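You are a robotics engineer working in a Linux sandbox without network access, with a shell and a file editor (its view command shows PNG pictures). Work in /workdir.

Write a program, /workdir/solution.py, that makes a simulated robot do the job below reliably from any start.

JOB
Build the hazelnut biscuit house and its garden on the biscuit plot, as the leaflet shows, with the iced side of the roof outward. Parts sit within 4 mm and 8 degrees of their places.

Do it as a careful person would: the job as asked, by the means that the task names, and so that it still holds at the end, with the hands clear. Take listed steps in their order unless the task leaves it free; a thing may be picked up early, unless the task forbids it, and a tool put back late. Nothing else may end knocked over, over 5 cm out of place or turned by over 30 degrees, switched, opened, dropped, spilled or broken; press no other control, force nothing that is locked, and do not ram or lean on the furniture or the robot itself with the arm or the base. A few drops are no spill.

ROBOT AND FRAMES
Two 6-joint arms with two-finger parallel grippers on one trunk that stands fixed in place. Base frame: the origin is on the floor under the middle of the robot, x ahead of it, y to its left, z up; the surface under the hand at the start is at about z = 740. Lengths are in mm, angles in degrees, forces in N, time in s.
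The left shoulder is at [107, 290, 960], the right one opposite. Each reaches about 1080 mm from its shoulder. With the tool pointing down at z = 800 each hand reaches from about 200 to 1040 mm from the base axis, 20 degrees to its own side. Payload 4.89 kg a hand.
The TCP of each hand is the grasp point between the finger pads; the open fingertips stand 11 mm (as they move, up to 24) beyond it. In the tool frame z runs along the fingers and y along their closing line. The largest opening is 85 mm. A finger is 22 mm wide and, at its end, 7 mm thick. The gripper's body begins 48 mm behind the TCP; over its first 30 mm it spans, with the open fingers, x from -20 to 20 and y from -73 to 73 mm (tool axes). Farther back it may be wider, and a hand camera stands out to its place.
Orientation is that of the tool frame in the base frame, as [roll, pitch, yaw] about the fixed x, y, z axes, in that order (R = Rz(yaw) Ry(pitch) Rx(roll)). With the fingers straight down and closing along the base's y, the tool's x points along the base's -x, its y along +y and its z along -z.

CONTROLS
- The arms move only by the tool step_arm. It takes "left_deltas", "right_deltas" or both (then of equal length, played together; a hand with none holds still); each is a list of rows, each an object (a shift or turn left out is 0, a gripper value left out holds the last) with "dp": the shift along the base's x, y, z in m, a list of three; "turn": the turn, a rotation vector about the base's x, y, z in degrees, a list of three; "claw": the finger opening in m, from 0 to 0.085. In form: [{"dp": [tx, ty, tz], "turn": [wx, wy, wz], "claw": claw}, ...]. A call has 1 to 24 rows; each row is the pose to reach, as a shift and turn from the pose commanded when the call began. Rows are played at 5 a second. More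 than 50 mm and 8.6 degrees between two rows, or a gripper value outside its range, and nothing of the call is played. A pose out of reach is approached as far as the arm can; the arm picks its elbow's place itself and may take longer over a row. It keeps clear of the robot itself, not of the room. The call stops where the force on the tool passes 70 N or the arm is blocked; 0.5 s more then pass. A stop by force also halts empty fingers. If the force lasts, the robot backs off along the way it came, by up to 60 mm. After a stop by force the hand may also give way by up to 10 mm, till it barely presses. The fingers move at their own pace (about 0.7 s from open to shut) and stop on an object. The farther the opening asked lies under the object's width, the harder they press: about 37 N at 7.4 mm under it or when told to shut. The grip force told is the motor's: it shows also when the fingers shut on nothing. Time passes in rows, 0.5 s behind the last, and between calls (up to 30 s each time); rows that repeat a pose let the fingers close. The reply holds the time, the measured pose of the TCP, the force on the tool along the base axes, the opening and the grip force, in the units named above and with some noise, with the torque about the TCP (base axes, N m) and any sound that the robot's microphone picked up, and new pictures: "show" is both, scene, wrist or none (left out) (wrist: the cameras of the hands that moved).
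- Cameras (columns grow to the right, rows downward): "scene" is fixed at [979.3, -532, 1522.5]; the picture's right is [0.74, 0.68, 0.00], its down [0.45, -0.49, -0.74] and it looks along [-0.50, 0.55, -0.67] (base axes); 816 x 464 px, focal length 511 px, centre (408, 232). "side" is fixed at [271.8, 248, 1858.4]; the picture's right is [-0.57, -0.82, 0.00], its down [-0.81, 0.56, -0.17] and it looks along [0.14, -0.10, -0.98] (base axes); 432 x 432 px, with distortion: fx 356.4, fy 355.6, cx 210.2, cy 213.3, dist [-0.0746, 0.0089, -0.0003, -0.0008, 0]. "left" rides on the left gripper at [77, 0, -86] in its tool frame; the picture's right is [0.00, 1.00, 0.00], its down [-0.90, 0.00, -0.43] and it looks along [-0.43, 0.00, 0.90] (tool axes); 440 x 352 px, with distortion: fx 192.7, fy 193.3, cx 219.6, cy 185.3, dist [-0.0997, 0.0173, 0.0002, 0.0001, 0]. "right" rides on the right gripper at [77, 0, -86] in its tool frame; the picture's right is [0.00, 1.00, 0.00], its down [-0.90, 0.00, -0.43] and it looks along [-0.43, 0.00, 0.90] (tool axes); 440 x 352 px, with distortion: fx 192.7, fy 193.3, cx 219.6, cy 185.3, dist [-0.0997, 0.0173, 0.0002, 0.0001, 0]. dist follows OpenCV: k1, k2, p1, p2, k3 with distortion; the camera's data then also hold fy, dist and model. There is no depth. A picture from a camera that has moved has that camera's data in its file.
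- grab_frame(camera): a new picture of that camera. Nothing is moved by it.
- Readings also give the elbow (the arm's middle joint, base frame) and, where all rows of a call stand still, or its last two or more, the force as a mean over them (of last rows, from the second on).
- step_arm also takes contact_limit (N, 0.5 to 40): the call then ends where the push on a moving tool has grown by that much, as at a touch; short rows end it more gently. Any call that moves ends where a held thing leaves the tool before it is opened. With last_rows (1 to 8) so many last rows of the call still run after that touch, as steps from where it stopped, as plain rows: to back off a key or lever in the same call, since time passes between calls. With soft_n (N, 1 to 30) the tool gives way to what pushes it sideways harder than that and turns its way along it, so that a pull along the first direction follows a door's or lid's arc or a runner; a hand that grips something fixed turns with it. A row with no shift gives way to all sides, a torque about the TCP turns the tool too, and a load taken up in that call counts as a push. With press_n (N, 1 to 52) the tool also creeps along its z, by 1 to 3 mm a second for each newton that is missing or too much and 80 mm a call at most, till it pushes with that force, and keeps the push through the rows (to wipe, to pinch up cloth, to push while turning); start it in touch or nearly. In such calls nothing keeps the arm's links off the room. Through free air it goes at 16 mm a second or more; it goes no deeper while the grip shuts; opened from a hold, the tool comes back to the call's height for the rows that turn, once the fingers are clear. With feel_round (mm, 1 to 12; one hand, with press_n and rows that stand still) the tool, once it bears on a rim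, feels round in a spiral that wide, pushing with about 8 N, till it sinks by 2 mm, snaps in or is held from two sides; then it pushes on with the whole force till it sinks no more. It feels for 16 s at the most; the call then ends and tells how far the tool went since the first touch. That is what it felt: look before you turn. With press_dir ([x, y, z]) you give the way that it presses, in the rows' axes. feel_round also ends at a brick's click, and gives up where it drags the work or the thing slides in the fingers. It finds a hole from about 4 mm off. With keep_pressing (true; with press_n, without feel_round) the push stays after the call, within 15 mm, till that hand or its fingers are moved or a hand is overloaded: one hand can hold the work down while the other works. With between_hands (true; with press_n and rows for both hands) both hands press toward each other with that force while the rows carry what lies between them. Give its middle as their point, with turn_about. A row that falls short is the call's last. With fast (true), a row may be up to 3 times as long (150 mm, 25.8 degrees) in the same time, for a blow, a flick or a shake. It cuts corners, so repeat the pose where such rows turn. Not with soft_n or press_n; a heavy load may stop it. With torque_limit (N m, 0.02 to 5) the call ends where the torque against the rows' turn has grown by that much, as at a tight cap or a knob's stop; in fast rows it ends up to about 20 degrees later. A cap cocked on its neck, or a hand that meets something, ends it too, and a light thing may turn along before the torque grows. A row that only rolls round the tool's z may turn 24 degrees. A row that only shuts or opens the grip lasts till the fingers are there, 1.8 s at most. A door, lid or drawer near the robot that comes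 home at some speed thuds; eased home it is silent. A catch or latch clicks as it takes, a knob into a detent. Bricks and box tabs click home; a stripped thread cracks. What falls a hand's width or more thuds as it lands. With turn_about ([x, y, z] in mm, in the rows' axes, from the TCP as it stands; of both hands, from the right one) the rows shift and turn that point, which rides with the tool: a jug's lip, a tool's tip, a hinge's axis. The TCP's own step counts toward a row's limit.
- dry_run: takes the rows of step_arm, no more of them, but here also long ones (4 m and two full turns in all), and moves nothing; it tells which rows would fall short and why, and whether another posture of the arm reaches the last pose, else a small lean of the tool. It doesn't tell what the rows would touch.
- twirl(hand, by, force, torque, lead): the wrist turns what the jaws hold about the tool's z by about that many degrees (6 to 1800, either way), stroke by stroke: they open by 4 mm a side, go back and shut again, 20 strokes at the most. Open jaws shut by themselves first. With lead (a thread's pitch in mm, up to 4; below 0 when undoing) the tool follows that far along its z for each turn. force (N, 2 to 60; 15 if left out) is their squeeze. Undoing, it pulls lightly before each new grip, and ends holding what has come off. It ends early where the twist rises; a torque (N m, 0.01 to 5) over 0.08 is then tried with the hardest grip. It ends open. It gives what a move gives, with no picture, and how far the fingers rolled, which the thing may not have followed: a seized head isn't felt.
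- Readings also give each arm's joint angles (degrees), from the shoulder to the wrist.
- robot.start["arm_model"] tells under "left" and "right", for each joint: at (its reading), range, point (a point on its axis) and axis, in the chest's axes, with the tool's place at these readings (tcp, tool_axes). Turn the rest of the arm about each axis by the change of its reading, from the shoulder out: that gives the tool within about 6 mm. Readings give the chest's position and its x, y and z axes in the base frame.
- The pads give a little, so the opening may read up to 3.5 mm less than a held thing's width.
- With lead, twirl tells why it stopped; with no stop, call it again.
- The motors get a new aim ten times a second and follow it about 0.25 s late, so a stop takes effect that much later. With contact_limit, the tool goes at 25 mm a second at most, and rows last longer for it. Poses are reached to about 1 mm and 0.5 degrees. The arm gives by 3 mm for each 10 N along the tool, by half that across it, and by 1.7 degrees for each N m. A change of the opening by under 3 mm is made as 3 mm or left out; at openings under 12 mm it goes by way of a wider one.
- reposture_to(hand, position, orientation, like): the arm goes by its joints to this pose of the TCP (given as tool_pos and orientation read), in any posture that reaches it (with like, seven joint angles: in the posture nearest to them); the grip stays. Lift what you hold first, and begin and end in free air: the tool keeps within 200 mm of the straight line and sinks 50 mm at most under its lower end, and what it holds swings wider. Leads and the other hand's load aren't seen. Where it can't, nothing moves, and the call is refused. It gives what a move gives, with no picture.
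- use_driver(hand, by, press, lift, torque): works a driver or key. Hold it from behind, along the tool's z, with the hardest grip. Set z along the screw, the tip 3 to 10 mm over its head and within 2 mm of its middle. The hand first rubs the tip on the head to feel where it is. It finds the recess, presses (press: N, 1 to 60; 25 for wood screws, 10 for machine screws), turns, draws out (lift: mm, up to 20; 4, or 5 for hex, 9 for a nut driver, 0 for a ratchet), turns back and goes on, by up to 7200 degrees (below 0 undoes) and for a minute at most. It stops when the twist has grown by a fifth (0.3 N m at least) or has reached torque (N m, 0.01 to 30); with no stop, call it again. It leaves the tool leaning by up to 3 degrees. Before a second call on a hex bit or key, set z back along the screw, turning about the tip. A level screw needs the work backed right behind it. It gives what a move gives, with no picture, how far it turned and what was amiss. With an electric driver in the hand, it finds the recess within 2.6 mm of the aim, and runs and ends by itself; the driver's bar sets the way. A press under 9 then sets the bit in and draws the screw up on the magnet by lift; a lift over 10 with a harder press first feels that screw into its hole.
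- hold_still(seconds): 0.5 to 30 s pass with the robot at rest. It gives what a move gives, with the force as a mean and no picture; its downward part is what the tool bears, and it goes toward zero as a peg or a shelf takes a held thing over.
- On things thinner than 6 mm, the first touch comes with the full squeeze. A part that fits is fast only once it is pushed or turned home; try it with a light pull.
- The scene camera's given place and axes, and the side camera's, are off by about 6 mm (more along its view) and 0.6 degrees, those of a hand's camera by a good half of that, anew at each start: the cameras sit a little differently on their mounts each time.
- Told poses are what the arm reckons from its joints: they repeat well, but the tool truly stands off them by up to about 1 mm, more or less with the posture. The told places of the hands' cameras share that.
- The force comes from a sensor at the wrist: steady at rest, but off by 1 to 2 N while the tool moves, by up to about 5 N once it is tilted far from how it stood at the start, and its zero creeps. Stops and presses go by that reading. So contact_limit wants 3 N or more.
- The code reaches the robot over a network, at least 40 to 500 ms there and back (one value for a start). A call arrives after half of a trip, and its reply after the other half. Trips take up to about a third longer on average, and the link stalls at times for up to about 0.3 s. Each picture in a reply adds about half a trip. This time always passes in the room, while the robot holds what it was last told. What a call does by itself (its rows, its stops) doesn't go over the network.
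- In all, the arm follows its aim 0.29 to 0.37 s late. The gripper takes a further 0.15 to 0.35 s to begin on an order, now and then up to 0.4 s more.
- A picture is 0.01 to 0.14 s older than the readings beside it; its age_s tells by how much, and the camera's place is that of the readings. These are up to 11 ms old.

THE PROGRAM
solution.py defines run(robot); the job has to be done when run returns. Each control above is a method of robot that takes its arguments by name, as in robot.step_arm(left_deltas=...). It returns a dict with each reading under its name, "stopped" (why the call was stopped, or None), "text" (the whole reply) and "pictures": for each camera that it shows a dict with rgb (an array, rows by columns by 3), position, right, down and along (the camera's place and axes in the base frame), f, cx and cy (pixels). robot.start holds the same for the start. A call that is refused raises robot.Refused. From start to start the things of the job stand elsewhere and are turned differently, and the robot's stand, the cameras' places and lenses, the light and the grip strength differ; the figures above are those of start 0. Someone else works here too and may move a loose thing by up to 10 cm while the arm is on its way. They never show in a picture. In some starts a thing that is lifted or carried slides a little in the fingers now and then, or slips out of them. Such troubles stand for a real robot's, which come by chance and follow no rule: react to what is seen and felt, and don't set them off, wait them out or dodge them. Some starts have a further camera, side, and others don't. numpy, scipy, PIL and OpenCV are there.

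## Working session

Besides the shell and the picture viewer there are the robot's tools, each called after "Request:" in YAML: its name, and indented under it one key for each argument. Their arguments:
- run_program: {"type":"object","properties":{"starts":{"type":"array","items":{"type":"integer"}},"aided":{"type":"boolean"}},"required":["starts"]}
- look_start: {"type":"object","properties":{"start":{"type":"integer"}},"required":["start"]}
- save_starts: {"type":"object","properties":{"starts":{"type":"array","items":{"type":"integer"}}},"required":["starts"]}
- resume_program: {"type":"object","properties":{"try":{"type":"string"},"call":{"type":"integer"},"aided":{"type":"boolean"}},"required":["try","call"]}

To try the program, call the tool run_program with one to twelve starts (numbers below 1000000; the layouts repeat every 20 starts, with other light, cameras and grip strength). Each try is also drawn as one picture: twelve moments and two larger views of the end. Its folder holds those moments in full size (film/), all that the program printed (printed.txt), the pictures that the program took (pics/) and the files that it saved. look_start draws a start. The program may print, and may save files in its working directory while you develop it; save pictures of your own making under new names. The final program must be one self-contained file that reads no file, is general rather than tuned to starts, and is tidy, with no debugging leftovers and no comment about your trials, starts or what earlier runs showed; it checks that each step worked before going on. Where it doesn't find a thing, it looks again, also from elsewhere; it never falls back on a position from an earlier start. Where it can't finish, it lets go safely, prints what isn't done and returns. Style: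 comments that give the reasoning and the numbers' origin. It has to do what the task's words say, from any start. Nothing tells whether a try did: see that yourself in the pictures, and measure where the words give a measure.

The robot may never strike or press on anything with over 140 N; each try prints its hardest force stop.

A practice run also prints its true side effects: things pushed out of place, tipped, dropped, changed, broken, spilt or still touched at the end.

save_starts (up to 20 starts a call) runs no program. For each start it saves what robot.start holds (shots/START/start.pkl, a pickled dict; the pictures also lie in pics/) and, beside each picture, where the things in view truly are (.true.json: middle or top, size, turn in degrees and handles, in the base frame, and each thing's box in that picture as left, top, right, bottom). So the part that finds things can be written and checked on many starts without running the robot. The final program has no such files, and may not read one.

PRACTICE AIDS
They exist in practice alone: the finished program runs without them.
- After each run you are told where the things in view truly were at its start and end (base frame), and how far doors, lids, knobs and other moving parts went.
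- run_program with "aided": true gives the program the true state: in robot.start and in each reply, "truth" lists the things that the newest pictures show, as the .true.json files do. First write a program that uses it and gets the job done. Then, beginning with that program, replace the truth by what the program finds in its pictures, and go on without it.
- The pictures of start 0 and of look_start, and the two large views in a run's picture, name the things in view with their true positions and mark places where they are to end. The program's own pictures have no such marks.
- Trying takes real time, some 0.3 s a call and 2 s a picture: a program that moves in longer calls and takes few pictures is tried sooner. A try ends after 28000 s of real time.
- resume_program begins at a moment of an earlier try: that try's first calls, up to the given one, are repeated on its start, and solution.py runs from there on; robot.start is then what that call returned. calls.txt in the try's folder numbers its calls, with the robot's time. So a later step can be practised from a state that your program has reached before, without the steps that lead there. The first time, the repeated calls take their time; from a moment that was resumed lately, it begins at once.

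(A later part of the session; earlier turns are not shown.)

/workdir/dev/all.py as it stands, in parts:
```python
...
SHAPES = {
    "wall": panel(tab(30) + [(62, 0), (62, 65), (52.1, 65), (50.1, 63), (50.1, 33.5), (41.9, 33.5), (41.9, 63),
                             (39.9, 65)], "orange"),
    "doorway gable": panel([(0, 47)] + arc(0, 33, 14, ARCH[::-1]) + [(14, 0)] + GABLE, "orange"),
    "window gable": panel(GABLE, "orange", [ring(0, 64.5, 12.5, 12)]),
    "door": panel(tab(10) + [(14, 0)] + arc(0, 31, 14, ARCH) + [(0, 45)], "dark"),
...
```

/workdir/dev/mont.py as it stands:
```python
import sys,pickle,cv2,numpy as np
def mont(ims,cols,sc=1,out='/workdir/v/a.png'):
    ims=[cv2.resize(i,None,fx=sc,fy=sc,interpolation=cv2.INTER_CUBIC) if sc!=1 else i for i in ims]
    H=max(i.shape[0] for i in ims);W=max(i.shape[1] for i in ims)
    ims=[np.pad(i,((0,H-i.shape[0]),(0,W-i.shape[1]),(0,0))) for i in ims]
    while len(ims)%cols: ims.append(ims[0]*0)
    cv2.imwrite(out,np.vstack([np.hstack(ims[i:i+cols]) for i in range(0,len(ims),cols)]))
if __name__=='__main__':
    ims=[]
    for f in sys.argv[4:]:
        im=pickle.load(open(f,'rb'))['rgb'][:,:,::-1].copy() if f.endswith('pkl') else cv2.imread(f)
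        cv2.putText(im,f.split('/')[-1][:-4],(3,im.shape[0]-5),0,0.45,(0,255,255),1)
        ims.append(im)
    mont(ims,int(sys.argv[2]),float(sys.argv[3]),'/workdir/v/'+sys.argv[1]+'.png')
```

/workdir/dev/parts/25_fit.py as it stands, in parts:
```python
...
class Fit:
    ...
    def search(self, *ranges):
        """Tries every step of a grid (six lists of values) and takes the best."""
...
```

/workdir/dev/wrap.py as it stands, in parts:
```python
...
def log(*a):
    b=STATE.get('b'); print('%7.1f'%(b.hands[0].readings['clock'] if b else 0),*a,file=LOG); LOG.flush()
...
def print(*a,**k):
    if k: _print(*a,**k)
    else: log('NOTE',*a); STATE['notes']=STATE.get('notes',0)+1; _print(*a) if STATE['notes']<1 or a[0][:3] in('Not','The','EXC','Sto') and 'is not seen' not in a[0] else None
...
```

```bash
cd /workdir/dev; cat ck.py; cat rs.py; cat dv.py; cat wrap.py; cat extra.py; ls /workdir; ls /workdir/tries 2>/dev/null | tail -40
```

```text
# ck.py run... : hardest squeeze, robot time, notes
import sys,glob,re
for r in sys.argv[1:]:
  for d in sorted(glob.glob('/workdir/runs/'+r)):
    sq=[];F=0;step='';hard=[]
    for l in open(d+'/log.txt'):
        m=re.search(r'===== (.*)',l)
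        if m: step=m.group(1)
        m=re.search(r'F \[(.*?)\] w (\S+) (\S+)',l)
        if m:
            f=sum(float(x)**2 for x in m.group(1).split())**.5; s=float(m.group(3))
            if s>14 or f>16: hard.append((step,round(s),round(f)))
    out={}
    for st,s,f in hard: out[st]=(max(out.get(st,(0,0))[0],s),max(out.get(st,(0,0))[1],f))
    print(d.split('/')[-1],out)
# rs.py case [n steps] : builds a program that goes on from a recorded picture
import sys,base64,zlib,os
from dv import *
r,i=sys.argv[1].split(':'); i=int(i); r=r.replace('s','_start'); E=retint(Ev(r)); e=E.ev[i]; n=int(sys.argv[2]) if len(sys.argv)>2 else 1
blob=base64.b85encode(zlib.compress(pickle.dumps(dict(state=e['state'],step=e['step'],readings=e['readings'],model=E.start['arm_model'])))).decode()
open('ex_resume.py','w').write('''import base64,zlib
SAVED=pickle.loads(zlib.decompress(base64.b85decode(%r)))
_init=Arms.__init__
def init(b,robot):
    robot.start={**SAVED['readings'],**robot.start,'arm_model':SAVED['model']}; _init(b,robot)
Arms.__init__=init
def survey(b):
    st=SAVED['state']; sc=b.scene; sc.plot=st['plot']; sc.racks=list(st['racks'])
    sc.built={[x for x in STEPS if x.name==k][0]:v for k,v in st['built'].items()}
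    sc.packed=[[part(*x) for x in p] for p in st['packed']]; sc.loose=[Body(x[0],SHAPES[x[0].replace('junk ','')],x[1]) for x in st['loose']]; sc.lost=[part(*x) for x in st['lost']][:1]
    for h,m,t,l in zip(b.hands,st['mounts'],st['tints'],st['loads']): h.mount=m; h.tint=t; h.load=l and part(*l); h.home=h.pose
    b.hands[1].rest_at(np.clip(sc.boards()[:,1].max()+65,390,430))
    k=[x.name for x in STEPS].index(SAVED['step']); STEPS[:]=[x for j,x in enumerate(STEPS) if x in sc.built or k<=j<k+%d]; STATE['step']=SAVED['step']
Eyes.survey=survey
'''%(blob,n))
os.system('./mk.sh dev ex_resume.py'); print(r,'call',e['call'])
import sys,glob,pickle,json,time
import numpy as np, cv2
np.set_printoptions(precision=2,suppress=True,linewidth=170)
_src=''.join(open(f).read() for f in sorted(glob.glob('/workdir/dev/parts/*.py')))
exec(compile(_src,'/workdir/dev/all.py','exec'))
open('/workdir/dev/all.py','w').write(_src)
sys.path.insert(0,'/workdir/dev')
from mont import mont
def L(f): return pickle.load(open(f if f.startswith('/') else '/workdir/runs/'+f+'.pkl','rb'))
def toolpose(r,h): return frame(r[h+'_tool_pos'],Rotation.from_euler('xyz',r[h+'_orientation'],degrees=True).as_matrix())
def oldview(f,mounts=None):
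    p=L(f); r=p['reading']
    h=min(('left','right'),key=lambda h:np.linalg.norm(carry(toolpose(r,h),[77,0,-86])-p['position']))
    v=View(p,np.eye(4) if mounts is None else mounts[h],[(toolpose(r,h),r[h+'_gripper_width'])]); v.hand=h; v.reading=r; v.truth=p.get('truth')
    return v
def canvas(v,sc=3,mask=False):
    im=np.clip(v.rgb,0,255).astype(np.uint8)[:,:,::-1].copy()
    if mask: im[v.clear<.5,0]=140
    return cv2.resize(im,None,fx=sc,fy=sc,interpolation=cv2.INTER_CUBIC)
def dots(im,uv,sc=3,col=(255,0,0),r=1):
    for u in uv:
        if abs(u).max()<2000: cv2.circle(im,tuple(int(x) for x in np.round(((u+.5)*sc-.5)*16)),r*16,col,-1,cv2.LINE_AA,4)
def wire(im,v,b,others=(),sc=3,col=(255,0,0)):
    P=carry(b.pose,b.shape.points); o=v.pose[:3,3]; d=P-o; n=np.linalg.norm(d,axis=1)
    dep,_=first_hits([b]+[x for x in others if x is not b],o,d/n[:,None])
    dots(im,v.project(P[dep>n-2]),sc,col)
def rect(v,T,ur,vr,S=5,g=10):
    a,b=np.meshgrid(np.arange(ur[0],ur[1],1/S),np.arange(vr[1],vr[0],-1/S))
    m=v.project(carry(T,np.stack([a,b,0*a],-1))).astype(np.float32)
    im=cv2.remap(np.clip(v.rgb,0,255).astype(np.uint8)[:,:,::-1],m,None,cv2.INTER_LANCZOS4)
    if g:
        ov=im.copy()
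        for x in range(int(np.ceil(ur[0]/g))*g,ur[1],g): cv2.line(ov,(int((x-ur[0])*S),0),(int((x-ur[0])*S),im.shape[0]),(255,0,0),1)
        for y in range(int(np.ceil(vr[0]/g))*g,vr[1],g): cv2.line(ov,(0,int((vr[1]-y)*S)),(im.shape[1],int((vr[1]-y)*S)),(255,0,0),1)
        im=cv2.addWeighted(im,.7,ov,.3,0)
        for x in range(int(np.ceil(ur[0]/(2*g)))*2*g,ur[1],2*g): cv2.putText(im,str(x),(int((x-ur[0])*S)+2,12),0,.4,(0,0,255))
        for y in range(int(np.ceil(vr[0]/(2*g)))*2*g,vr[1],2*g): cv2.putText(im,str(y),(2,int((vr[1]-y)*S)-2),0,.4,(0,0,255))
    return im
def truthframes(truth):
    g=lambda n:sorted([np.array(t['centre']) for t in truth if t['name']==n],key=lambda c:c[0])
    w=g('biscuit wall')[0];gw=g('window gable')[0]
    ya=np.degrees(np.arctan2(gw[1]-w[1],gw[0]-w[0])); ca=(w+gw)/2
    cr=g('fir tree crown'); po=g('gate post')
    cc=(cr[0]+cr[1])/2
    d=cc-po[0]; yb=np.degrees(np.arctan2(d[1],d[0])-np.arctan2(-80,255))
    pl=[t for t in truth if t['name']=='biscuit plot'][0]
    return shift(*pl['centre'][:2],760)@turn(z=pl['yaw']),shift(ca[0],ca[1],748)@turn(z=ya),shift(cc[0],cc[1],748)@turn(z=yb)@shift(-127.5)
def truthof(s): return json.load(open(glob.glob(f'/workdir/shots/{s%20}/pics/*scene.true.json')[0]))['things']
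def rackparts(A,B):
    S=lambda x,y,z: shift(x,y,z)@turn(z=-90)
    a=[('wall',S(-127.5,0,9)),('wall',S(-76.5,0,9)),('roof',S(-25.5,0,48.5)),('roof',S(25.5,0,48.5)),('doorway gable',S(76.5,0,0)),('window gable',S(127.5,0,0)),('chimney',S(97,-102,9))]
    b=[('roll',shift(-127.5,-32,16)@turn(90)),('door',S(-76.5,-35,9)),('post',S(-127.5,80,9)),('post',S(-76.5,80,9))]+[(k,S(x,y,z)) for k,x,z in (('fence',-25.5,9),('fence',25.5,9),('foot',76.5,9),('crown',127.5,0)) for y in (-50,50)]
    return [part(k,A@T) for k,T in a],[part(k,B@T) for k,T in b]
def pixrays(v,step=1):
    H,W=v.rgb.shape[:2]; uv=grid(np.arange(0,H,step),np.arange(0,W,step))[:,::-1]
    K=np.array([[v.focal[0],0,v.middle[0]],[0,v.focal[1],v.middle[1]],[0,0,1]])
    n=cv2.undistortPointsIter(np.ascontiguousarray(uv).reshape(-1,1,2),K,v.distortion,None,None,(3,30,1e-9)).reshape(-1,2)
    return unit(np.c_[n,np.ones(len(n))])@v.pose[:3,:3].T,(len(range(0,H,step)),len(range(0,W,step)))
class Ev:
    """recorded pictures of a run with the builder's state"""
    def __init__(s,run):
        d=pickle.load(open(glob.glob(f'/workdir/runs/{run}/events.pkl')[0],'rb')); s.ev=d['events']; s.start=d['start']
    def view(s,i,mount=None):
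        e=s.ev[i]; p=dict(e['picture']); p['rgb']=cv2.imdecode(np.frombuffer(p['rgb'],np.uint8),1); h=e['cam']; r=e['readings']
        if h not in('left','right'): return View(p)
        k=int(h=='left')
        v=View(p,e['state']['mounts'][k] if mount is None else mount,[(toolpose(r,h),r[h+'_gripper_width'])],e['state']['tints'][k]); v.tool=toolpose(r,h); v.hand=h
        ld=e['state']['loads'][k]; v.load=ld and part(ld[0],v.tool@ld[1]); v.truth=e['truth']; v.e=e
        return v
    def scene(s,i):
        st=s.ev[i]['state']; sc=Scene(); sc.plot=st['plot']; sc.racks=list(st['racks'])
        sc.built={[x for x in STEPS if x.name==k][0]:v for k,v in st['built'].items()}
        sc.packed=[[part(*x) for x in p] for p in st['packed']]; sc.loose=[Body(x[0],SHAPES[x[0].replace('junk ','')],x[1]) for x in st['loose']]; sc.lost=[part(*x) for x in st.get('lost',[])]
        return sc
    def draw(s,i,sc=2,wires=True,mask=False):
        v=s.view(i); im=canvas(v,sc,mask); bs=s.scene(i).bodies()+([v.load] if getattr(v,'load',None) else [])
        if wires:
            for b in bs:
                if b.kind not in('rack','board'): wire(im,v,b,bs,sc,(255,0,0))
        cv2.putText(im,f"{i} {s.ev[i]['step']} {s.ev[i]['by'][-3:-1]}",(5,18),0,.55,(0,0,255),2)
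        return im
def sheet(ims,cols,name):
    h=max(i.shape[0] for i in ims); w=max(i.shape[1] for i in ims); rows=(len(ims)+cols-1)//cols
    out=np.zeros((rows*h,cols*w,3),np.uint8)
    for k,i in enumerate(ims): out[k//cols*h:k//cols*h+i.shape[0],k%cols*w:k%cols*w+i.shape[1]]=i
    cv2.imwrite(f'/workdir/v/{name}.png',out)
def put(h,pose,w):
    j=np.zeros(7); j[h.real]=h.solve(pose)
    h.readings.update({h.side+'_tool_pos':pose[:3,3],h.side+'_orientation':Rotation.from_matrix(pose[:3,:3]).as_euler('xyz',degrees=True),h.side+'_gripper_width':w,h.side+'_joint angles':j})
class Fake:
    def __init__(s,start): s.start=start
    def dry_run(s,**k): return {'text':'ok'}
    class Refused(Exception): pass
def builder(E,i):
    b=Builder(Fake(E.start)); b.scene=E.scene(i); b.hands[0].readings.update(E.ev[i]['readings']); st=E.ev[i]['state']
    for h,m,t,l in zip(b.hands,st['mounts'],st['tints'],st['loads']): h.mount=m; h.tint=t; h.load=l and part(*l)
    b.hands[1].rest_at(np.clip(b.scene.boards()[:,1].max()+65,390,430))
    return b
def crops(views,body,known,sc=3,half=None,wires=True):
    ims=[]
    for v in views:
        im=canvas(v,sc)
        if wires:
            for p in pieces([body]): wire(im,v,p,known,sc)
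        h=half or int(sc*(body.shape.radius+12)*v.focal[0]/np.linalg.norm(body.centre-v.pose[:3,3]))
        c=((v.project(body.centre)+.5)*sc); 
        ims.append(cv2.resize(cv2.getRectSubPix(im,(2*h,2*h),(float(c[0]),float(c[1]))),(250,250),interpolation=cv2.INTER_AREA))
    return ims
_EV={}
def case(a):
    """builder at the moment after a find; the found part is loose"""
    r,i=a.split(':'); i=int(i); r=r.replace('s','_start')
    if r not in _EV: _EV.clear(); _EV[r]=retint(Ev(r))
    E=_EV[r]; b=builder(E,min(i+1,len(E.ev)-1)); sc=b.scene
    body=([x for x in sc.lost+sc.loose if 'junk' not in x.kind] or sc.loose)[-1]
    if body in sc.lost: sc.lost.remove(body); sc.loose.append(body)
    body.kind=body.kind.replace('junk ','')
    body.pose=settled(settled(body,sc.among(sc.bodies([body]))),sc.among(sc.bodies([body]))).pose
    for h in b.hands: put(h,h.rest,85); h.load=None
    step=[s for s in STEPS if s.name==E.ev[i]['step']][0]
    return E,b,body,step.after(sc.built)
def retint(E):
    """sets the tints in an older recording"""
    if np.any(E.ev[-1]['state']['tints']): return E
    T=[]
    for h in ('right','left'):
        js=[j for j,e in enumerate(E.ev[:20]) if 'calibrate' in e['by'] and e['cam']==h]
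        T.append(colour_cast([E.view(j) for j in js],E.scene(min(20,len(E.ev)-1)).bodies()))
    for e in E.ev: e['state']['tints']=T
    return E
# development wrapper: logging and recording around the real program
import sys, pickle, traceback, time, os
np.set_printoptions(precision=2, suppress=True, linewidth=200)
LOG=open('log.txt','w'); EVENTS=[]; STATE={}
def log(*a):
    b=STATE.get('b'); print('%7.1f'%(b.hands[0].readings['clock'] if b else 0),*a,file=LOG); LOG.flush()
def snapshot(b):
    s=b.scene
    return dict(plot=s.plot,built={k.name:v for k,v in s.built.items()},racks=list(s.racks),packed=[[(x.kind,x.pose) for x in p] for p in s.packed],
                loose=[(x.kind,x.pose) for x in s.loose],lost=[(x.kind,x.pose) for x in s.lost],mounts=[h.mount for h in b.hands],tints=[h.tint for h in b.hands],loads=[h.load and (h.load.kind,h.load.pose) for h in b.hands])
def callers(n=4):
    return [f.name for f in traceback.extract_stack()[:-2] if f.name not in ('wrapped','<listcomp>','<genexpr>')][-n:]
class Proxy:
    def __init__(s,r): s.r=r; s.start=r.start; s.Refused=r.Refused; s.n=0
    def __getattr__(s,name):
        def wrapped(**kw):
            rep=getattr(s.r,name)(**kw); s.n+=1
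            if name=='step_arm':
                side='left' if 'left_deltas' in kw else 'right'; rows=kw[side+'_deltas']
                log('   #%d'%s.n,side[0],'/'.join(callers(3)),len(rows),'dp',np.array(rows[-1]['dp'])*1000,{k:v for k,v in kw.items() if 'deltas' not in k} or '','->',np.array(rep[side+'_tool_pos']),np.array(rep[side+'_orientation']),'F',np.array(rep[side+'_force']),'w',rep[side+'_gripper_width'],rep[side+'_gripper_force'],rep['stopped'] or '', [l for l in rep['text'].split('\n') if 'sound' in l or 'heard' in l] or '')
            if rep.get('pictures'):
                b=STATE['b']
                for cam,p in rep['pictures'].items():
                    q=dict(p); q['rgb']=cv2.imencode('.png',np.asarray(p['rgb'],np.uint8))[1].tobytes()
                    EVENTS.append(dict(call=s.n,cam=cam,picture=q,readings={k:v for k,v in b.hands[0].readings.items() if k not in('pictures','arm_model','text','truth')},truth=rep.get('truth'),state=snapshot(b),by=callers(),step=STATE.get('step')))
                    STATE['truth']=rep.get('truth')
                    log('   #%d'%s.n,'picture',len(EVENTS)-1,cam,'/'.join(callers()))
            return rep
        return wrapped
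def patch(cls,name,after=None,before=None):
    old=getattr(cls,name)
    def wrapped(self,*a,**k):
        if before: before(self,*a,**k)
        r=old(self,*a,**k)
        if after: after(r,self,*a,**k)
        return r
    setattr(cls,name,wrapped)
patch(Arms,'__init__',after=lambda r,b,*a:STATE.update(b=b))
patch(Builder,'build',before=lambda b,step,*a:(STATE.update(step=step.name),log('=====',step.name)))
patch(Fit,'refine',after=lambda r,f,*a,**k:log('  fit',callers(3),f.first[0].kind,len(f.first),'step',f.step[:6],f.step[6:] if f.step[6:].any() else '','sup %.2f seen %.0f'%(f.support,f.seen)) if 'locate' not in callers(3) else None)
patch(Trouble,'__init__',before=lambda t,*a:log('!!!!! TROUBLE',a[0]) if a[0]!='out of reach' or 'direct' not in callers(6) else None)
_print=print
def print(*a,**k):
    if k: _print(*a,**k)
    else: log('NOTE',*a); STATE['notes']=STATE.get('notes',0)+1; _print(*a) if STATE['notes']<1 or a[0][:3] in('Not','The','EXC','Sto') and 'is not seen' not in a[0] else None
_icing=icing
def icing(*a):
    r=_icing(*a); log('  icing',r); return r
TRUE={'wall':'biscuit wall','roof':'roof panel','foot':'fir tree foot','crown':'fir tree crown','post':'gate post','fence':'biscuit fence'}
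def _accepted(r,b,views,lost,seen):
    t=[np.array(x['centre'])-seen.centre for x in STATE.get('truth') or [] if x['name']==TRUE.get(seen.kind,seen.kind)]
    log('NOTE found',seen.kind,seen.centre.round(),'up',seen.pose[2,:3].round(2),'err',min(t,key=np.linalg.norm).round(1) if t else None,'pictures to',len(EVENTS)-1)
patch(Eyes,'accept',after=_accepted)
patch(Planner,'relay',after=lambda r,b,*a:'would_serve' in callers(3) or log('NOTE relay',r and (r[0].hand.side,round(r[0].grasp.width,1),r[0].grasp.approach.round(1),r[1].tool[:3,3].round())))
#EXTRA
_run=run
def run(robot):
    try: _run(Proxy(robot))
    except BaseException:
        log(traceback.format_exc()); print('EXC at',STATE.get('step'),traceback.format_exc()[-300:])
    finally:
        if STATE.get('given'): _print('given up',STATE['given'])
        pickle.dump(dict(events=EVENTS,start={k:v for k,v in robot.start.items() if k!='pictures'}),open('events.pkl','wb'))
# simulated drops
DROP_P=0.55; FIRST=0
_rng=np.random.default_rng(int.from_bytes(os.urandom(4),'little')); SCHED={'t':None,'done':set()}
def _plan_drop(b,step):
    SCHED['t']=None
    if step.name not in SCHED['done']:
        SCHED['done'].add(step.name)
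        if _rng.random()<DROP_P: SCHED['t']=_rng.uniform(0.6,7.0)
patch(Builder,'build',before=_plan_drop)
_follow=Hand.follow
def follow(self,poses,claw=None,**options):
    if self.load is None or SCHED['t'] is None or 'let_go' in callers(5): return _follow(self,poses,claw,**options)
    t=len(poses)*.2*(0.4 if options else 1)
    if t<SCHED['t']:
        SCHED['t']-=t; return _follow(self,poses,claw,**options)
    k=int(SCHED['t']/t*len(poses)); SCHED['t']=None; w=self.opening
    if k>20:
        if not _follow(self,poses[:k-4],claw,**options): return False
        poses=poses[k-4:]; k=4
    rows=self.rows(poses[:k+3]); key=self.side+'_deltas'
    for r in rows[key][max(k-1,0):]: r['claw']=min(w+4,85)/1000
    log('NOTE SIMULATED DROP',callers(4),k,len(poses))
    self.readings.update(self.robot.step_arm(**rows,**options))
    body,self.load=self.held,None
    self.fingers(w+5)
    raise Astray(f"the {body.kind} slipped out of the fingers", body)
Hand.follow=follow
NEEDS={'wall':('doorway gable','window gable','roof','roll'),'doorway gable':('roof','roll'),'window gable':('roof','roll'),'roof':('roll',),'foot':('crown',)}
_work=Builder.work
def work(b):
    for _ in range(2):
        s=b.scene
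        try: _work(b)
        except Stuck: pass
        todo=[x for x in STEPS if x not in s.built]
        if not todo: return
        log('NOTE GIVEN UP',todo[0].name); STATE.setdefault('given',[]).append(todo[0].name)
        for x in todo:
            if x is todo[0] or x.kind in NEEDS.get(todo[0].kind,()): STEPS.remove(x)
        for x in s.loose: x.kind='junk '+x.kind if 'junk' not in x.kind else x.kind
        s.lost.clear(); SCHED['t']=None
        try: b.free_hands()
        except Trouble: pass
        s.lost.clear()
Builder.work=work
__pycache__
dev
pics
runs
shots
solution.py
start0
v
```

```bash
cd /workdir/dev; cat > t11.py <<'EOF'
import glob,re,numpy as np
rows=[]
for d in sorted(glob.glob('/workdir/runs/04[0256]_*')):
    L=open(d+'/log.txt').read().split('\n')
    for l in L:
        m=re.search(r"fit \['work', 'check', 'review'\] (.*?) 1 step \[(.*?)\]\s+sup (\S+) seen (\S+)",l)
        if m:
            s=np.array(m.group(2).split(),float); rows.append((d[-12:],m.group(1),np.linalg.norm(s[:3]),np.linalg.norm(s[3:]),float(m.group(3)),float(m.group(4)),s))
print(len(rows))
import collections
for k in sorted(set(r[1] for r in rows)):
    R=[r for r in rows if r[1]==k]; a=np.array([r[2:6] for r in R])
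    print(k,len(R),'shift',np.percentile(a[:,0],[50,90,100]).round(1),'turn',np.percentile(a[:,1],[50,90,100]).round(1),'sup',np.percentile(a[:,2],[0,10,50]).round(2),'seen',np.percentile(a[:,3],[0,10,50]))
for r in rows:
    if r[2]>2.8 or r[3]>4.5: print(r[0],r[1],np.round(r[2:6],2),r[6])
EOF
python t11.py; grep -n "check" /workdir/runs/046_start501/log.txt | tail -30 | cut -c1-200; cat parts/25_fit.py
```

```text
663
chimney 39 shift [1.5 1.9 2. ] turn [0.6 1.2 2.1] sup [0.77 0.81 0.88] seen [ 97.  124.6 142. ]
crown 78 shift [1.1 1.5 1.9] turn [0.6 1.  2.4] sup [0.73 0.78 0.84] seen [ 86. 102. 131.]
door 39 shift [0.9 1.6 1.7] turn [0.3 0.5 0.7] sup [0.59 0.63 0.74] seen [15.  22.8 49. ]
doorway gable 39 shift [1.6 1.8 2.3] turn [0.4 0.7 1. ] sup [0.64 0.7  0.76] seen [ 50.   61.8 123. ]
fence 156 shift [1.2 1.8 3. ] turn [0.6 1.  1.5] sup [0.74 0.82 0.92] seen [ 40.   74.5 113. ]
foot 78 shift [0.9 1.5 1.8] turn [0.6 0.9 1.2] sup [0.68 0.74 0.81] seen [26.  49.7 62. ]
roll 39 shift [1.8 2.6 2.7] turn [0.2 0.5 0.7] sup [0.58 0.91 0.94] seen [237.  289.4 342. ]
roof 78 shift [1.5 2.2 5.6] turn [0.3 0.7 5.8] sup [0.68 0.75 0.84] seen [180.  274.4 330.5]
wall 78 shift [0.8 1.4 2.3] turn [0.4 0.8 1.3] sup [0.51 0.68 0.9 ] seen [15. 21. 26.]
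window gable 39 shift [1.4 1.8 2.2] turn [0.4 0.7 1.6] sup [0.57 0.68 0.77] seen [39. 49. 54.]
040_start215 roof [  2.89   0.48   0.86 331.  ] [ 2.6   0.63 -1.08 -0.08  0.43 -0.2 ]
046_start501 roof [  5.57   5.81   0.79 385.  ] [-0.5   5.51 -0.65 -0.07  0.31  5.8 ]
046_start504 fence [ 3.01  0.3   0.9  71.  ] [-0.13 -1.01 -2.83  0.28 -0.07  0.07]
1730: 2482.3    #1296 picture 224 left check/look_about/views/view
1732: 2485.7    #1299 picture 225 left check/look_about/views/view
1734: 2489.5    #1302 picture 226 left check/look_about/views/view
1736: 2493.2    #1305 picture 227 left check/look_about/views/view
1738: 2497.0    #1308 picture 228 left check/look_about/views/view
1739: 2497.0   fit ['work', 'check', 'sight_plot'] plot 1 step [ 0.2  -0.32 -0.53  0.04 -0.    0.  ]  sup 0.99 seen 368
1740: 2497.0   fit ['work', 'check', 'review'] wall 1 step [ 0.37  0.16  0.24 -0.11 -0.07 -0.49]  sup 0.68 seen 28
1741: 2497.0   fit ['work', 'check', 'review'] wall 1 step [ 0.47  0.19  0.41  0.01  0.37 -0.2 ]  sup 1.00 seen 26
1742: 2497.0   fit ['work', 'check', 'review'] doorway gable 1 step [-1.01  0.21  0.92  0.68 -0.   -0.15]  sup 0.73 seen 123
1743: 2497.0   fit ['work', 'check', 'review'] window gable 1 step [ 0.67 -0.15  0.76 -0.09  0.35  0.01]  sup 0.57 seen 55
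1744: 2497.0   fit ['work', 'check', 'review'] door 1 step [-0.13 -0.39  0.33  0.09 -0.34 -0.09]  sup 0.74 seen 51
1745: 2497.0   fit ['work', 'check', 'review'] roof 1 step [-0.5   5.51 -0.65 -0.07  0.31  5.8 ]  sup 0.79 seen 385
1747: 2497.0   fit ['work', 'check', 'review'] roof 1 step [ 0.05 -0.23  0.07  0.09 -0.95 -0.64]  sup 0.89 seen 331
1749: 2497.0   fit ['work', 'check', 'review'] roll 1 step [-0.15 -1.04  0.54 -0.44 -0.44  0.  ]  sup 0.58 seen 301
1750: 2497.0   fit ['work', 'check', 'review'] chimney 1 step [-0.98 -0.46 -0.83  0.32 -0.08 -0.22]  sup 0.94 seen 138
1751: 2497.0   fit ['work', 'check', 'review'] foot 1 step [ 0.23 -0.21  0.26  0.12 -0.06 -0.28]  sup 0.81 seen 61
1752: 2497.0   fit ['work', 'check', 'review'] foot 1 step [-0.25 -0.46  0.49  0.09 -0.49 -0.12]  sup 0.74 seen 71
1753: 2497.0   fit ['work', 'check', 'review'] crown 1 step [ 0.52 -0.07  0.74  1.1   0.17 -0.19]  sup 0.84 seen 132
1754: 2497.0   fit ['work', 'check', 'review'] crown 1 step [-0.78  0.5   0.76  0.17  0.21  0.98]  sup 0.89 seen 134
1755: 2497.0   fit ['work', 'check', 'review'] fence 1 step [ 0.01 -0.99 -0.1   0.53  0.32 -0.06]  sup 0.87 seen 137
1756: 2497.0   fit ['work', 'check', 'review'] fence 1 step [-0.63  0.08 -0.77 -0.09 -0.15  0.04]  sup 0.97 seen 125
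1757: 2497.0   fit ['work', 'check', 'review'] fence 1 step [ 0.72  0.21 -0.82  1.06 -0.4   0.26]  sup 0.96 seen 116
1758: 2497.0   fit ['work', 'check', 'review'] fence 1 step [-0.49  0.74 -1.08  0.03 -0.36  0.46]  sup 0.96 seen 111
1759: 2497.0   fit ['work', 'check', 'review'] stick 2 step [ 0.37 -0.1   0.01  0.32 -0.89  0.  ]  sup 0.91 seen 128
1760: 2497.0   fit ['work', 'check', 'review'] stick 2 step [ 0.35  0.46 -0.85 -0.44  0.42  0.  ]  sup 0.88 seen 121

# ----------------------------------------------------------------------------- fitting the model to pictures

FAINT = ("golden", "pale")      # too like the plot or the wood to go by colour alone: any edge counts


class Outline:
    """The edge points of a body that a view shows, in the body's frame.

    A part counts with its silhouette only, since its faces differ little in shade.  The plot
    counts with the rims of its slots, which are dark from every side, and with its far edges:
    a side that faces the camera may be lit as brightly as the top.
    """

    def __init__(self, view, body, others):
        shape, eye = body.shape, view.pose[:3, 3]
        sight = carry(inverse(body.pose), eye) - shape.points
        is_plot = shape is BISCUIT
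        if is_plot:
            outward, slot = shape.normals_b, (abs(shape.points[:, :2]) < INSIDE_RIM).all(1)
            keep = (shape.normals_a[:, 2] > 0.5) & (slot | ((outward * sight).sum(1) < 0))
        else:
            keep = (shape.normals_a * sight).sum(1) * (shape.normals_b * sight).sum(1) < 0
            outward = shape.normals_a + shape.normals_b
        points, tangents, outward, sight = (a[keep] for a in (shape.points, shape.tangents, outward, sight))
        aside = unit(np.cross(tangents, sight))
        aside *= np.sign((aside * outward).sum(1))[:, None]
        depth = np.linalg.norm(sight, axis=1)
        aside *= depth[:, None] / view.focal[0]                     # about one pixel

        pixels = view.project(carry(body.pose, points))
        along = view.project(carry(body.pose, points + tangents)) - pixels
        normals = unit(along[:, ::-1] * [1, -1])
        normals *= np.sign(((view.project(carry(body.pose, points + aside)) - pixels) * normals).sum(1))[:, None]
        keep = lookup(view.clear, pixels) > 0.9

        bodies = [Body("board", BOARD, body.pose) if is_plot else body] + others
        hues = np.array([b.shape.colour for b in bodies] + [None], object)
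        inner_depth, _ = first_hits(others, eye, unit(carry(body.pose, points - aside) - eye))
        outer_depth, outer = first_hits(bodies, eye, unit(carry(body.pose, points + 2 * aside) - eye))
        keep &= np.minimum(inner_depth, outer_depth) > depth - 2
        if is_plot:                                 # only against the dark board is a rim sharp
            keep &= np.array([b.shape is BOARD for b in bodies] + [False])[outer]
        else:
            # The shadows between the racks' rails look like biscuit, so edges there are left out.
            keep &= (hues[outer] != shape.colour) & (hues[outer] != "rail")
        self.view, self.body = view, body
        self.points, self.normals = points[keep], normals[keep]
        # Points crowd on foreshortened edges; under 3 pixels apart they tell the same.
        self.weights = np.minimum(np.linalg.norm(along[keep], axis=1), 1.0)

    def contrast(self, poses):
        """For each pose of the body, how much more the inside is like it than the outside."""
        likeness = self.view.likeness(self.body.shape.colour)
        pixels = self.view.project(self.points @ np.swapaxes(poses[:, :3, :3], 1, 2) + poses[:, None, :3, 3])
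        step = 1.5 * self.normals
        score = lookup(likeness, pixels - step) - lookup(likeness, pixels + step)
        if self.body.shape.colour in FAINT:
            jump = lookup(self.view.rgb, pixels - step) - lookup(self.view.rgb, pixels + step)
            score = score / 2 + np.minimum(np.linalg.norm(jump, axis=-1) / 80, 0.5)
        return score @ self.weights

    def find(self, pixels, reach):
        """The edge next to each pixel, along its normal, and whether there is one."""
        steps = span(reach + 2, 0.5)
        spots = pixels[:, None] + self.normals[:, None] * steps[:, None]
        sideways = self.normals[:, None, ::-1] * [1, -1]
        colours = sum(lookup(self.view.rgb, spots + k * sideways) for k in (-0.7, 0, 0.7)) / 3
        like = lookup(self.view.likeness(self.body.shape.colour), spots)
        strength = np.linalg.norm(colours[:, 2:] + np.roll(colours, -1, 1)[:, 2:]
                                  - colours[:, :-2] - np.roll(colours, 1, 1)[:, :-2], axis=2)[:, 2:-2] / 3
        before, here, after = strength[:, :-2], strength[:, 1:-1], strength[:, 2:]
        falls = (like[:, :-6] - like[:, 6:])[:, 1:-1]
        if self.body.shape.colour in FAINT:
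            falls = np.maximum(falls, 0) + 0.3
        merit = ((here >= before) & (here > after) & (here > 5) & (falls > 0.15)) * falls * np.sqrt(here)
        merit = merit * np.exp(-0.5 * (steps[4:-4] / reach) ** 2)
        rows, best = np.arange(len(pixels)), merit.argmax(1)
        a, b, c = before[rows, best], here[rows, best], after[rows, best]
        offset = steps[4:-4][best] + 0.25 * np.clip((a - c) / np.minimum(a - 2 * b + c, -1e-6), -1, 1)
        return pixels + self.normals * offset[:, None], merit[rows, best] > 0


class Fit:
    """Moves a rigid group of bodies till their edges lie on those in the views."""

    def __init__(self, views, bodies, others=(), about=None):
        self.views, self.first = views, pieces(bodies)
        self.others = pieces([b for b in others if b not in bodies])
        self.about = frame(bodies[0].centre, bodies[0].pose[:3, :3]) if about is None else about
        self.step = np.zeros(12)                    # of the group about `about`, of the camera
        self.support = self.seen = 0.0

    def change(self, step=None):
        return self.about @ nudge((self.step if step is None else step)[:6]) @ inverse(self.about)

    @property
    def pose(self):
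        return self.change() @ self.first[0].pose

    def outlines(self):
        bodies = [b.at(self.change() @ b.pose) for b in self.first]
        return [(old, Outline(view, new, [b for b in bodies if b is not new] + self.others))
                for view in self.views for old, new in zip(self.first, bodies)]

    def search(self, *ranges):
        """Tries every step of a grid (six lists of values) and takes the best."""
        steps = self.step[:6] + grid(*ranges)
        changes = np.tile(np.eye(4), (len(steps), 1, 1))
        changes[:, :3, :3] = Rotation.from_rotvec(steps[:, 3:], degrees=True).as_matrix()
        changes[:, :3, 3] = steps[:, :3]
        changes = self.about @ changes @ inverse(self.about)
        scores = sum(outline.contrast(changes @ body.pose) for body, outline in self.outlines())
        self.step[:6] = steps[np.argmax(scores)]
        return self

    def refine(self, spread, reaches=(3, 2, 1.5), mount=(0,) * 6):
        """Robust least squares; `spread` is how far each of the six steps may be off, 0 holds it.

        Afterwards `seen` is the length of outline in view, in points, and `support` the share
        of it that has an edge within a pixel.  That is near 1 for a right fit in a clear view
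        and about a half with shadows on it, while chance alone gives up to a quarter.
        """
        spread = np.array([*spread, *mount], float)
        free, prior = np.flatnonzero(spread), self.step.copy()
        for reach in reaches:
            outlines = [(body, outline) for body, outline in self.outlines() if len(outline.points)]
            if not outlines:
                self.support = self.seen = 0.0
                return self

            def pixels(step):
                change, camera = self.change(step), nudge(step[6:])
                return [o.view.project(carry(change @ body.pose, o.points), o.view.pose @ camera)
                        for body, o in outlines]

            edges, found = (np.concatenate(a) for a in zip(
                *(o.find(p, reach) for (_, o), p in zip(outlines, pixels(self.step)))))
            normals, weights = (np.concatenate(a) for a in zip(*((o.normals, o.weights) for _, o in outlines)))

            def misses(step):
                return ((np.concatenate(pixels(step)) - edges) * normals).sum(1)

            miss = misses(self.step)
            slopes = np.array([(misses(self.step + 0.05 * np.eye(12)[k]) - miss) / 0.05 for k in free])
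            slopes, update = slopes.reshape(len(free), len(miss)), np.zeros(len(free))
            for scale in np.array([1.0, 0.6, 0.4, 0.3, 0.25]) * reach:
                # Neighbouring points share their errors, so each counts as good to one pixel only.
                trust = slopes * weights * found / (1 + ((miss + update @ slopes) / scale) ** 2) ** 2
                stiffness = 1 / spread[free] ** 2
                update = np.linalg.solve(trust @ slopes.T + np.diag(stiffness),
                                         stiffness * (prior - self.step)[free] - trust @ miss)
            self.step[free] += update
            self.seen = weights.sum()
            self.support = weights @ (found & (abs(miss + update @ slopes) < 1.0)) / self.seen
        return self
```

```bash
cd /workdir/dev; cat > t11.py <<'EOF'
from dv import *
import re
rows=[]
for d in sorted(glob.glob('/workdir/runs/04[0256]_*')):
    L=open(d+'/log.txt').read().split('\n'); step=''
    for n,l in enumerate(L):
        m=re.search(r'===== (.*)',l)
        if m: step=m.group(1)
        m=re.search(r"fit \['work', '(build|check)', 'review'\] (.*?) \d step \[(.*?)\]\s+sup (\S+) seen (\S+)",l)
        if m:
            k=m.group(2).replace('stick','post')
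            if k not in SHAPES: k='post'
            s=np.array(m.group(3).split(),float); rows.append((d[-12:],k,np.linalg.norm(s[:3]),np.linalg.norm(s[3:]),float(m.group(4)),float(m.group(5)),s,m.group(1),step,SHAPES[k].radius))
print(len(rows))
print({k:round(s.radius) for k,s in SHAPES.items()})
for r in rows:
    if (r[2]>3.3 or r[3]>6) and r[4]>0.55 and r[5]>15+r[9]: print(r[0],r[7],r[8],'|',r[1],np.round(r[2:6],2),r[6])
EOF
python t11.py; cat parts/60_scene.py
```

```text
8080
{'wall': 72, 'doorway gable': 88, 'window gable': 88, 'door': 31, 'roof': 84, 'foot': 38, 'crown': 46, 'fence': 37, 'post': 29, 'roll': 65, 'chimney': 66}
040_start213 build chimney | roof [  3.67   0.24   0.79 102.  ] [-2.02 -0.26 -3.05 -0.14 -0.13  0.15]
040_start215 build chimney | roof [  4.18   0.52   0.88 113.  ] [ 2.32 -0.91 -3.35 -0.02  0.48  0.19]
046_start501 check right gate post | roof [  5.57   5.81   0.79 385.  ] [-0.5   5.51 -0.65 -0.07  0.31  5.8 ]
046_start504 build right roof panel | roof [  3.92   0.55   0.74 296.  ] [ 1.09 -1.73 -3.35  0.53  0.04 -0.14]
046_start504 build left side fence | fence [ 3.33  0.3   0.98 62.  ] [-0.86 -0.88 -3.09  0.06  0.21 -0.2 ]

# ----------------------------------------------------------------------------- the table as it is believed to be

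TABLE = 740.0                               # from the robot's description
RACK_FLOOR = TABLE + 8
RAIL_TOP = RACK_FLOOR + 8
PLOT_TOP = TABLE + 20                       # board and biscuit are 10 mm each
LEVELS = (TABLE, RACK_FLOOR, RAIL_TOP, PLOT_TOP)    # what a fallen part may come to rest on


class Scene:
    """The plot with what is built on it, the racks, and the parts still to be used."""

    def __init__(self):
        self.plot = None
        self.built = {}                     # step: the part's pose in the plot's frame
        self.racks = [None] * len(RACKS)
        self.packed = [[part(kind, pose) for kind, pose in parts] for parts, _ in RACKS]   # in the racks' frames
        self.loose = []                     # parts that are in no rack and in no place
        self.lost = []                      # parts to be searched for, as they were last believed to be

    @property
    def step(self):
        """The leaflet's first step that is not done, or None."""
        return next((step for step in STEPS if step not in self.built), None)

    def ground(self):
        return [Body("plot", BISCUIT, self.plot), Body("board", BOARD, self.plot)]

    def house(self):
        return [part(step.kind, self.plot @ pose) for step, pose in self.built.items()]

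    def stock(self, index):
        return [body.at(self.racks[index] @ body.pose) for body in self.packed[index]]

    def wood(self, index):
        return [Body("rack", shape, self.racks[index]) for shape in RACKS[index][1]]

    def spares(self):
        found = [index for index, pose in enumerate(self.racks) if pose is not None]
        return [body for index in found for body in self.stock(index)] + self.loose

    def bodies(self, without=()):
        found = [index for index, pose in enumerate(self.racks) if pose is not None]
        bodies = self.spares() + [body for index in found for body in self.wood(index)]
        if self.plot is not None:
            bodies += self.ground() + self.house()
        return [a for a in bodies if not any(a.shape is b.shape and np.allclose(a.pose, b.pose) for b in without)]

    def obstacles(self, without=()):
        return self.among(self.bodies(without) + self.lost)     # a lost part may still stand where it was

    def among(self, bodies):
        return Obstacles(bodies, TABLE, self.boards())

    def rack_of(self, body):
        """The index of the rack that holds a spare part and its entry there, or (None, None)."""
        for index, pose in enumerate(self.racks):
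            for entry in self.packed[index] if pose is not None else []:
                if entry.kind == body.kind and np.allclose(pose @ entry.pose, body.pose):
                    return index, entry
        return None, None

    def take(self, body):
        index, entry = self.rack_of(body)
        if entry is not None:
            self.packed[index].remove(entry)
        elif body in self.loose:
            self.loose.remove(body)

    def mislay(self, body):
        self.take(body)
        self.lost.append(body)

    def slots(self, kind):
        """The parts of a kind as they were packed."""
        return [part(kind, rack @ pose) for rack, (parts, _) in zip(self.racks, RACKS)
                for name, pose in parts if name == kind]

    def haunts(self, kind):
        """Where a part that slips easily ends: in or on a place of its kind, or back in its rack."""
        return self.slots(kind) + [part(kind, self.plot @ shift(*step.way_out * out) @ step.place) for step in STEPS
                                   if step.kind == kind and step not in self.built for out in {0, step.entry}]

    def boards(self):
        """The corners of the plot and the racks."""
        boards = self.ground()[1:] + [self.wood(index)[0] for index in range(len(RACKS))]
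        return np.vstack([carry(b.pose, np.c_[b.shape.loops[0], np.zeros(4)]) for b in boards])


def colour_cast(views, bodies):
    """How far a camera's red and blue are off, by the racks' wood, which on average is (0.045, -0.015)."""
    wood = np.array([body.kind == "rack" for body in bodies] + [False])
    hues = np.concatenate([np.stack(view.hues()[:2], -1)[::2, ::2][
        wood[list(view.trace(bodies))[1]] & (view.clear[::2, ::2] > 0)] for view in views])
    return np.median(hues, 0) - (0.045, -0.015) if len(hues) > 500 else np.zeros(2)


def icing(views, roof, others, facing=0.25):
    """Above 0 if a roof panel's +y face is the iced one, below 0 if not, 0 if neither face is seen.

    The wavy lines cover a fifth to a third of the iced face; the other has only a few specks.
    `facing` is the least cosine between the line of sight and a face's normal, as grazing views blur them.
    """
    evidence = 0.0
    for side in (1, -1):
        flat = grid(span(60, 1.5), span(42, 1.5))
        flat = flat[SHAPES["roof"].outline_distance(flat) < -4]
        points = carry(roof.pose, np.c_[flat[:, 0], np.full(len(flat), 3.6 * side), flat[:, 1]])
        light = []
        for view in views:
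            sight = points - view.pose[:3, 3]
            depth, pixels = np.linalg.norm(sight, axis=1), view.project(points)
            seen = (unit(sight) @ roof.pose[:3, 1] * side < -facing) & (lookup(view.clear, pixels) > 0.9)
            for lift in (0, 5):             # with a margin, lest a neighbour's edge count as icing
                rays = unit(sight - (0, 0, lift))
                seen &= first_hits(others, view.pose[:3, 3], rays)[0] > depth
            light.append(lookup(view.hues()[2], pixels[seen]))
        light = np.concatenate(light)
        if len(light) > 500:
            evidence += side * np.clip(np.mean(light > np.percentile(light, 25) + 0.5) - 0.1, -0.1, 0.15)
    return evidence
```

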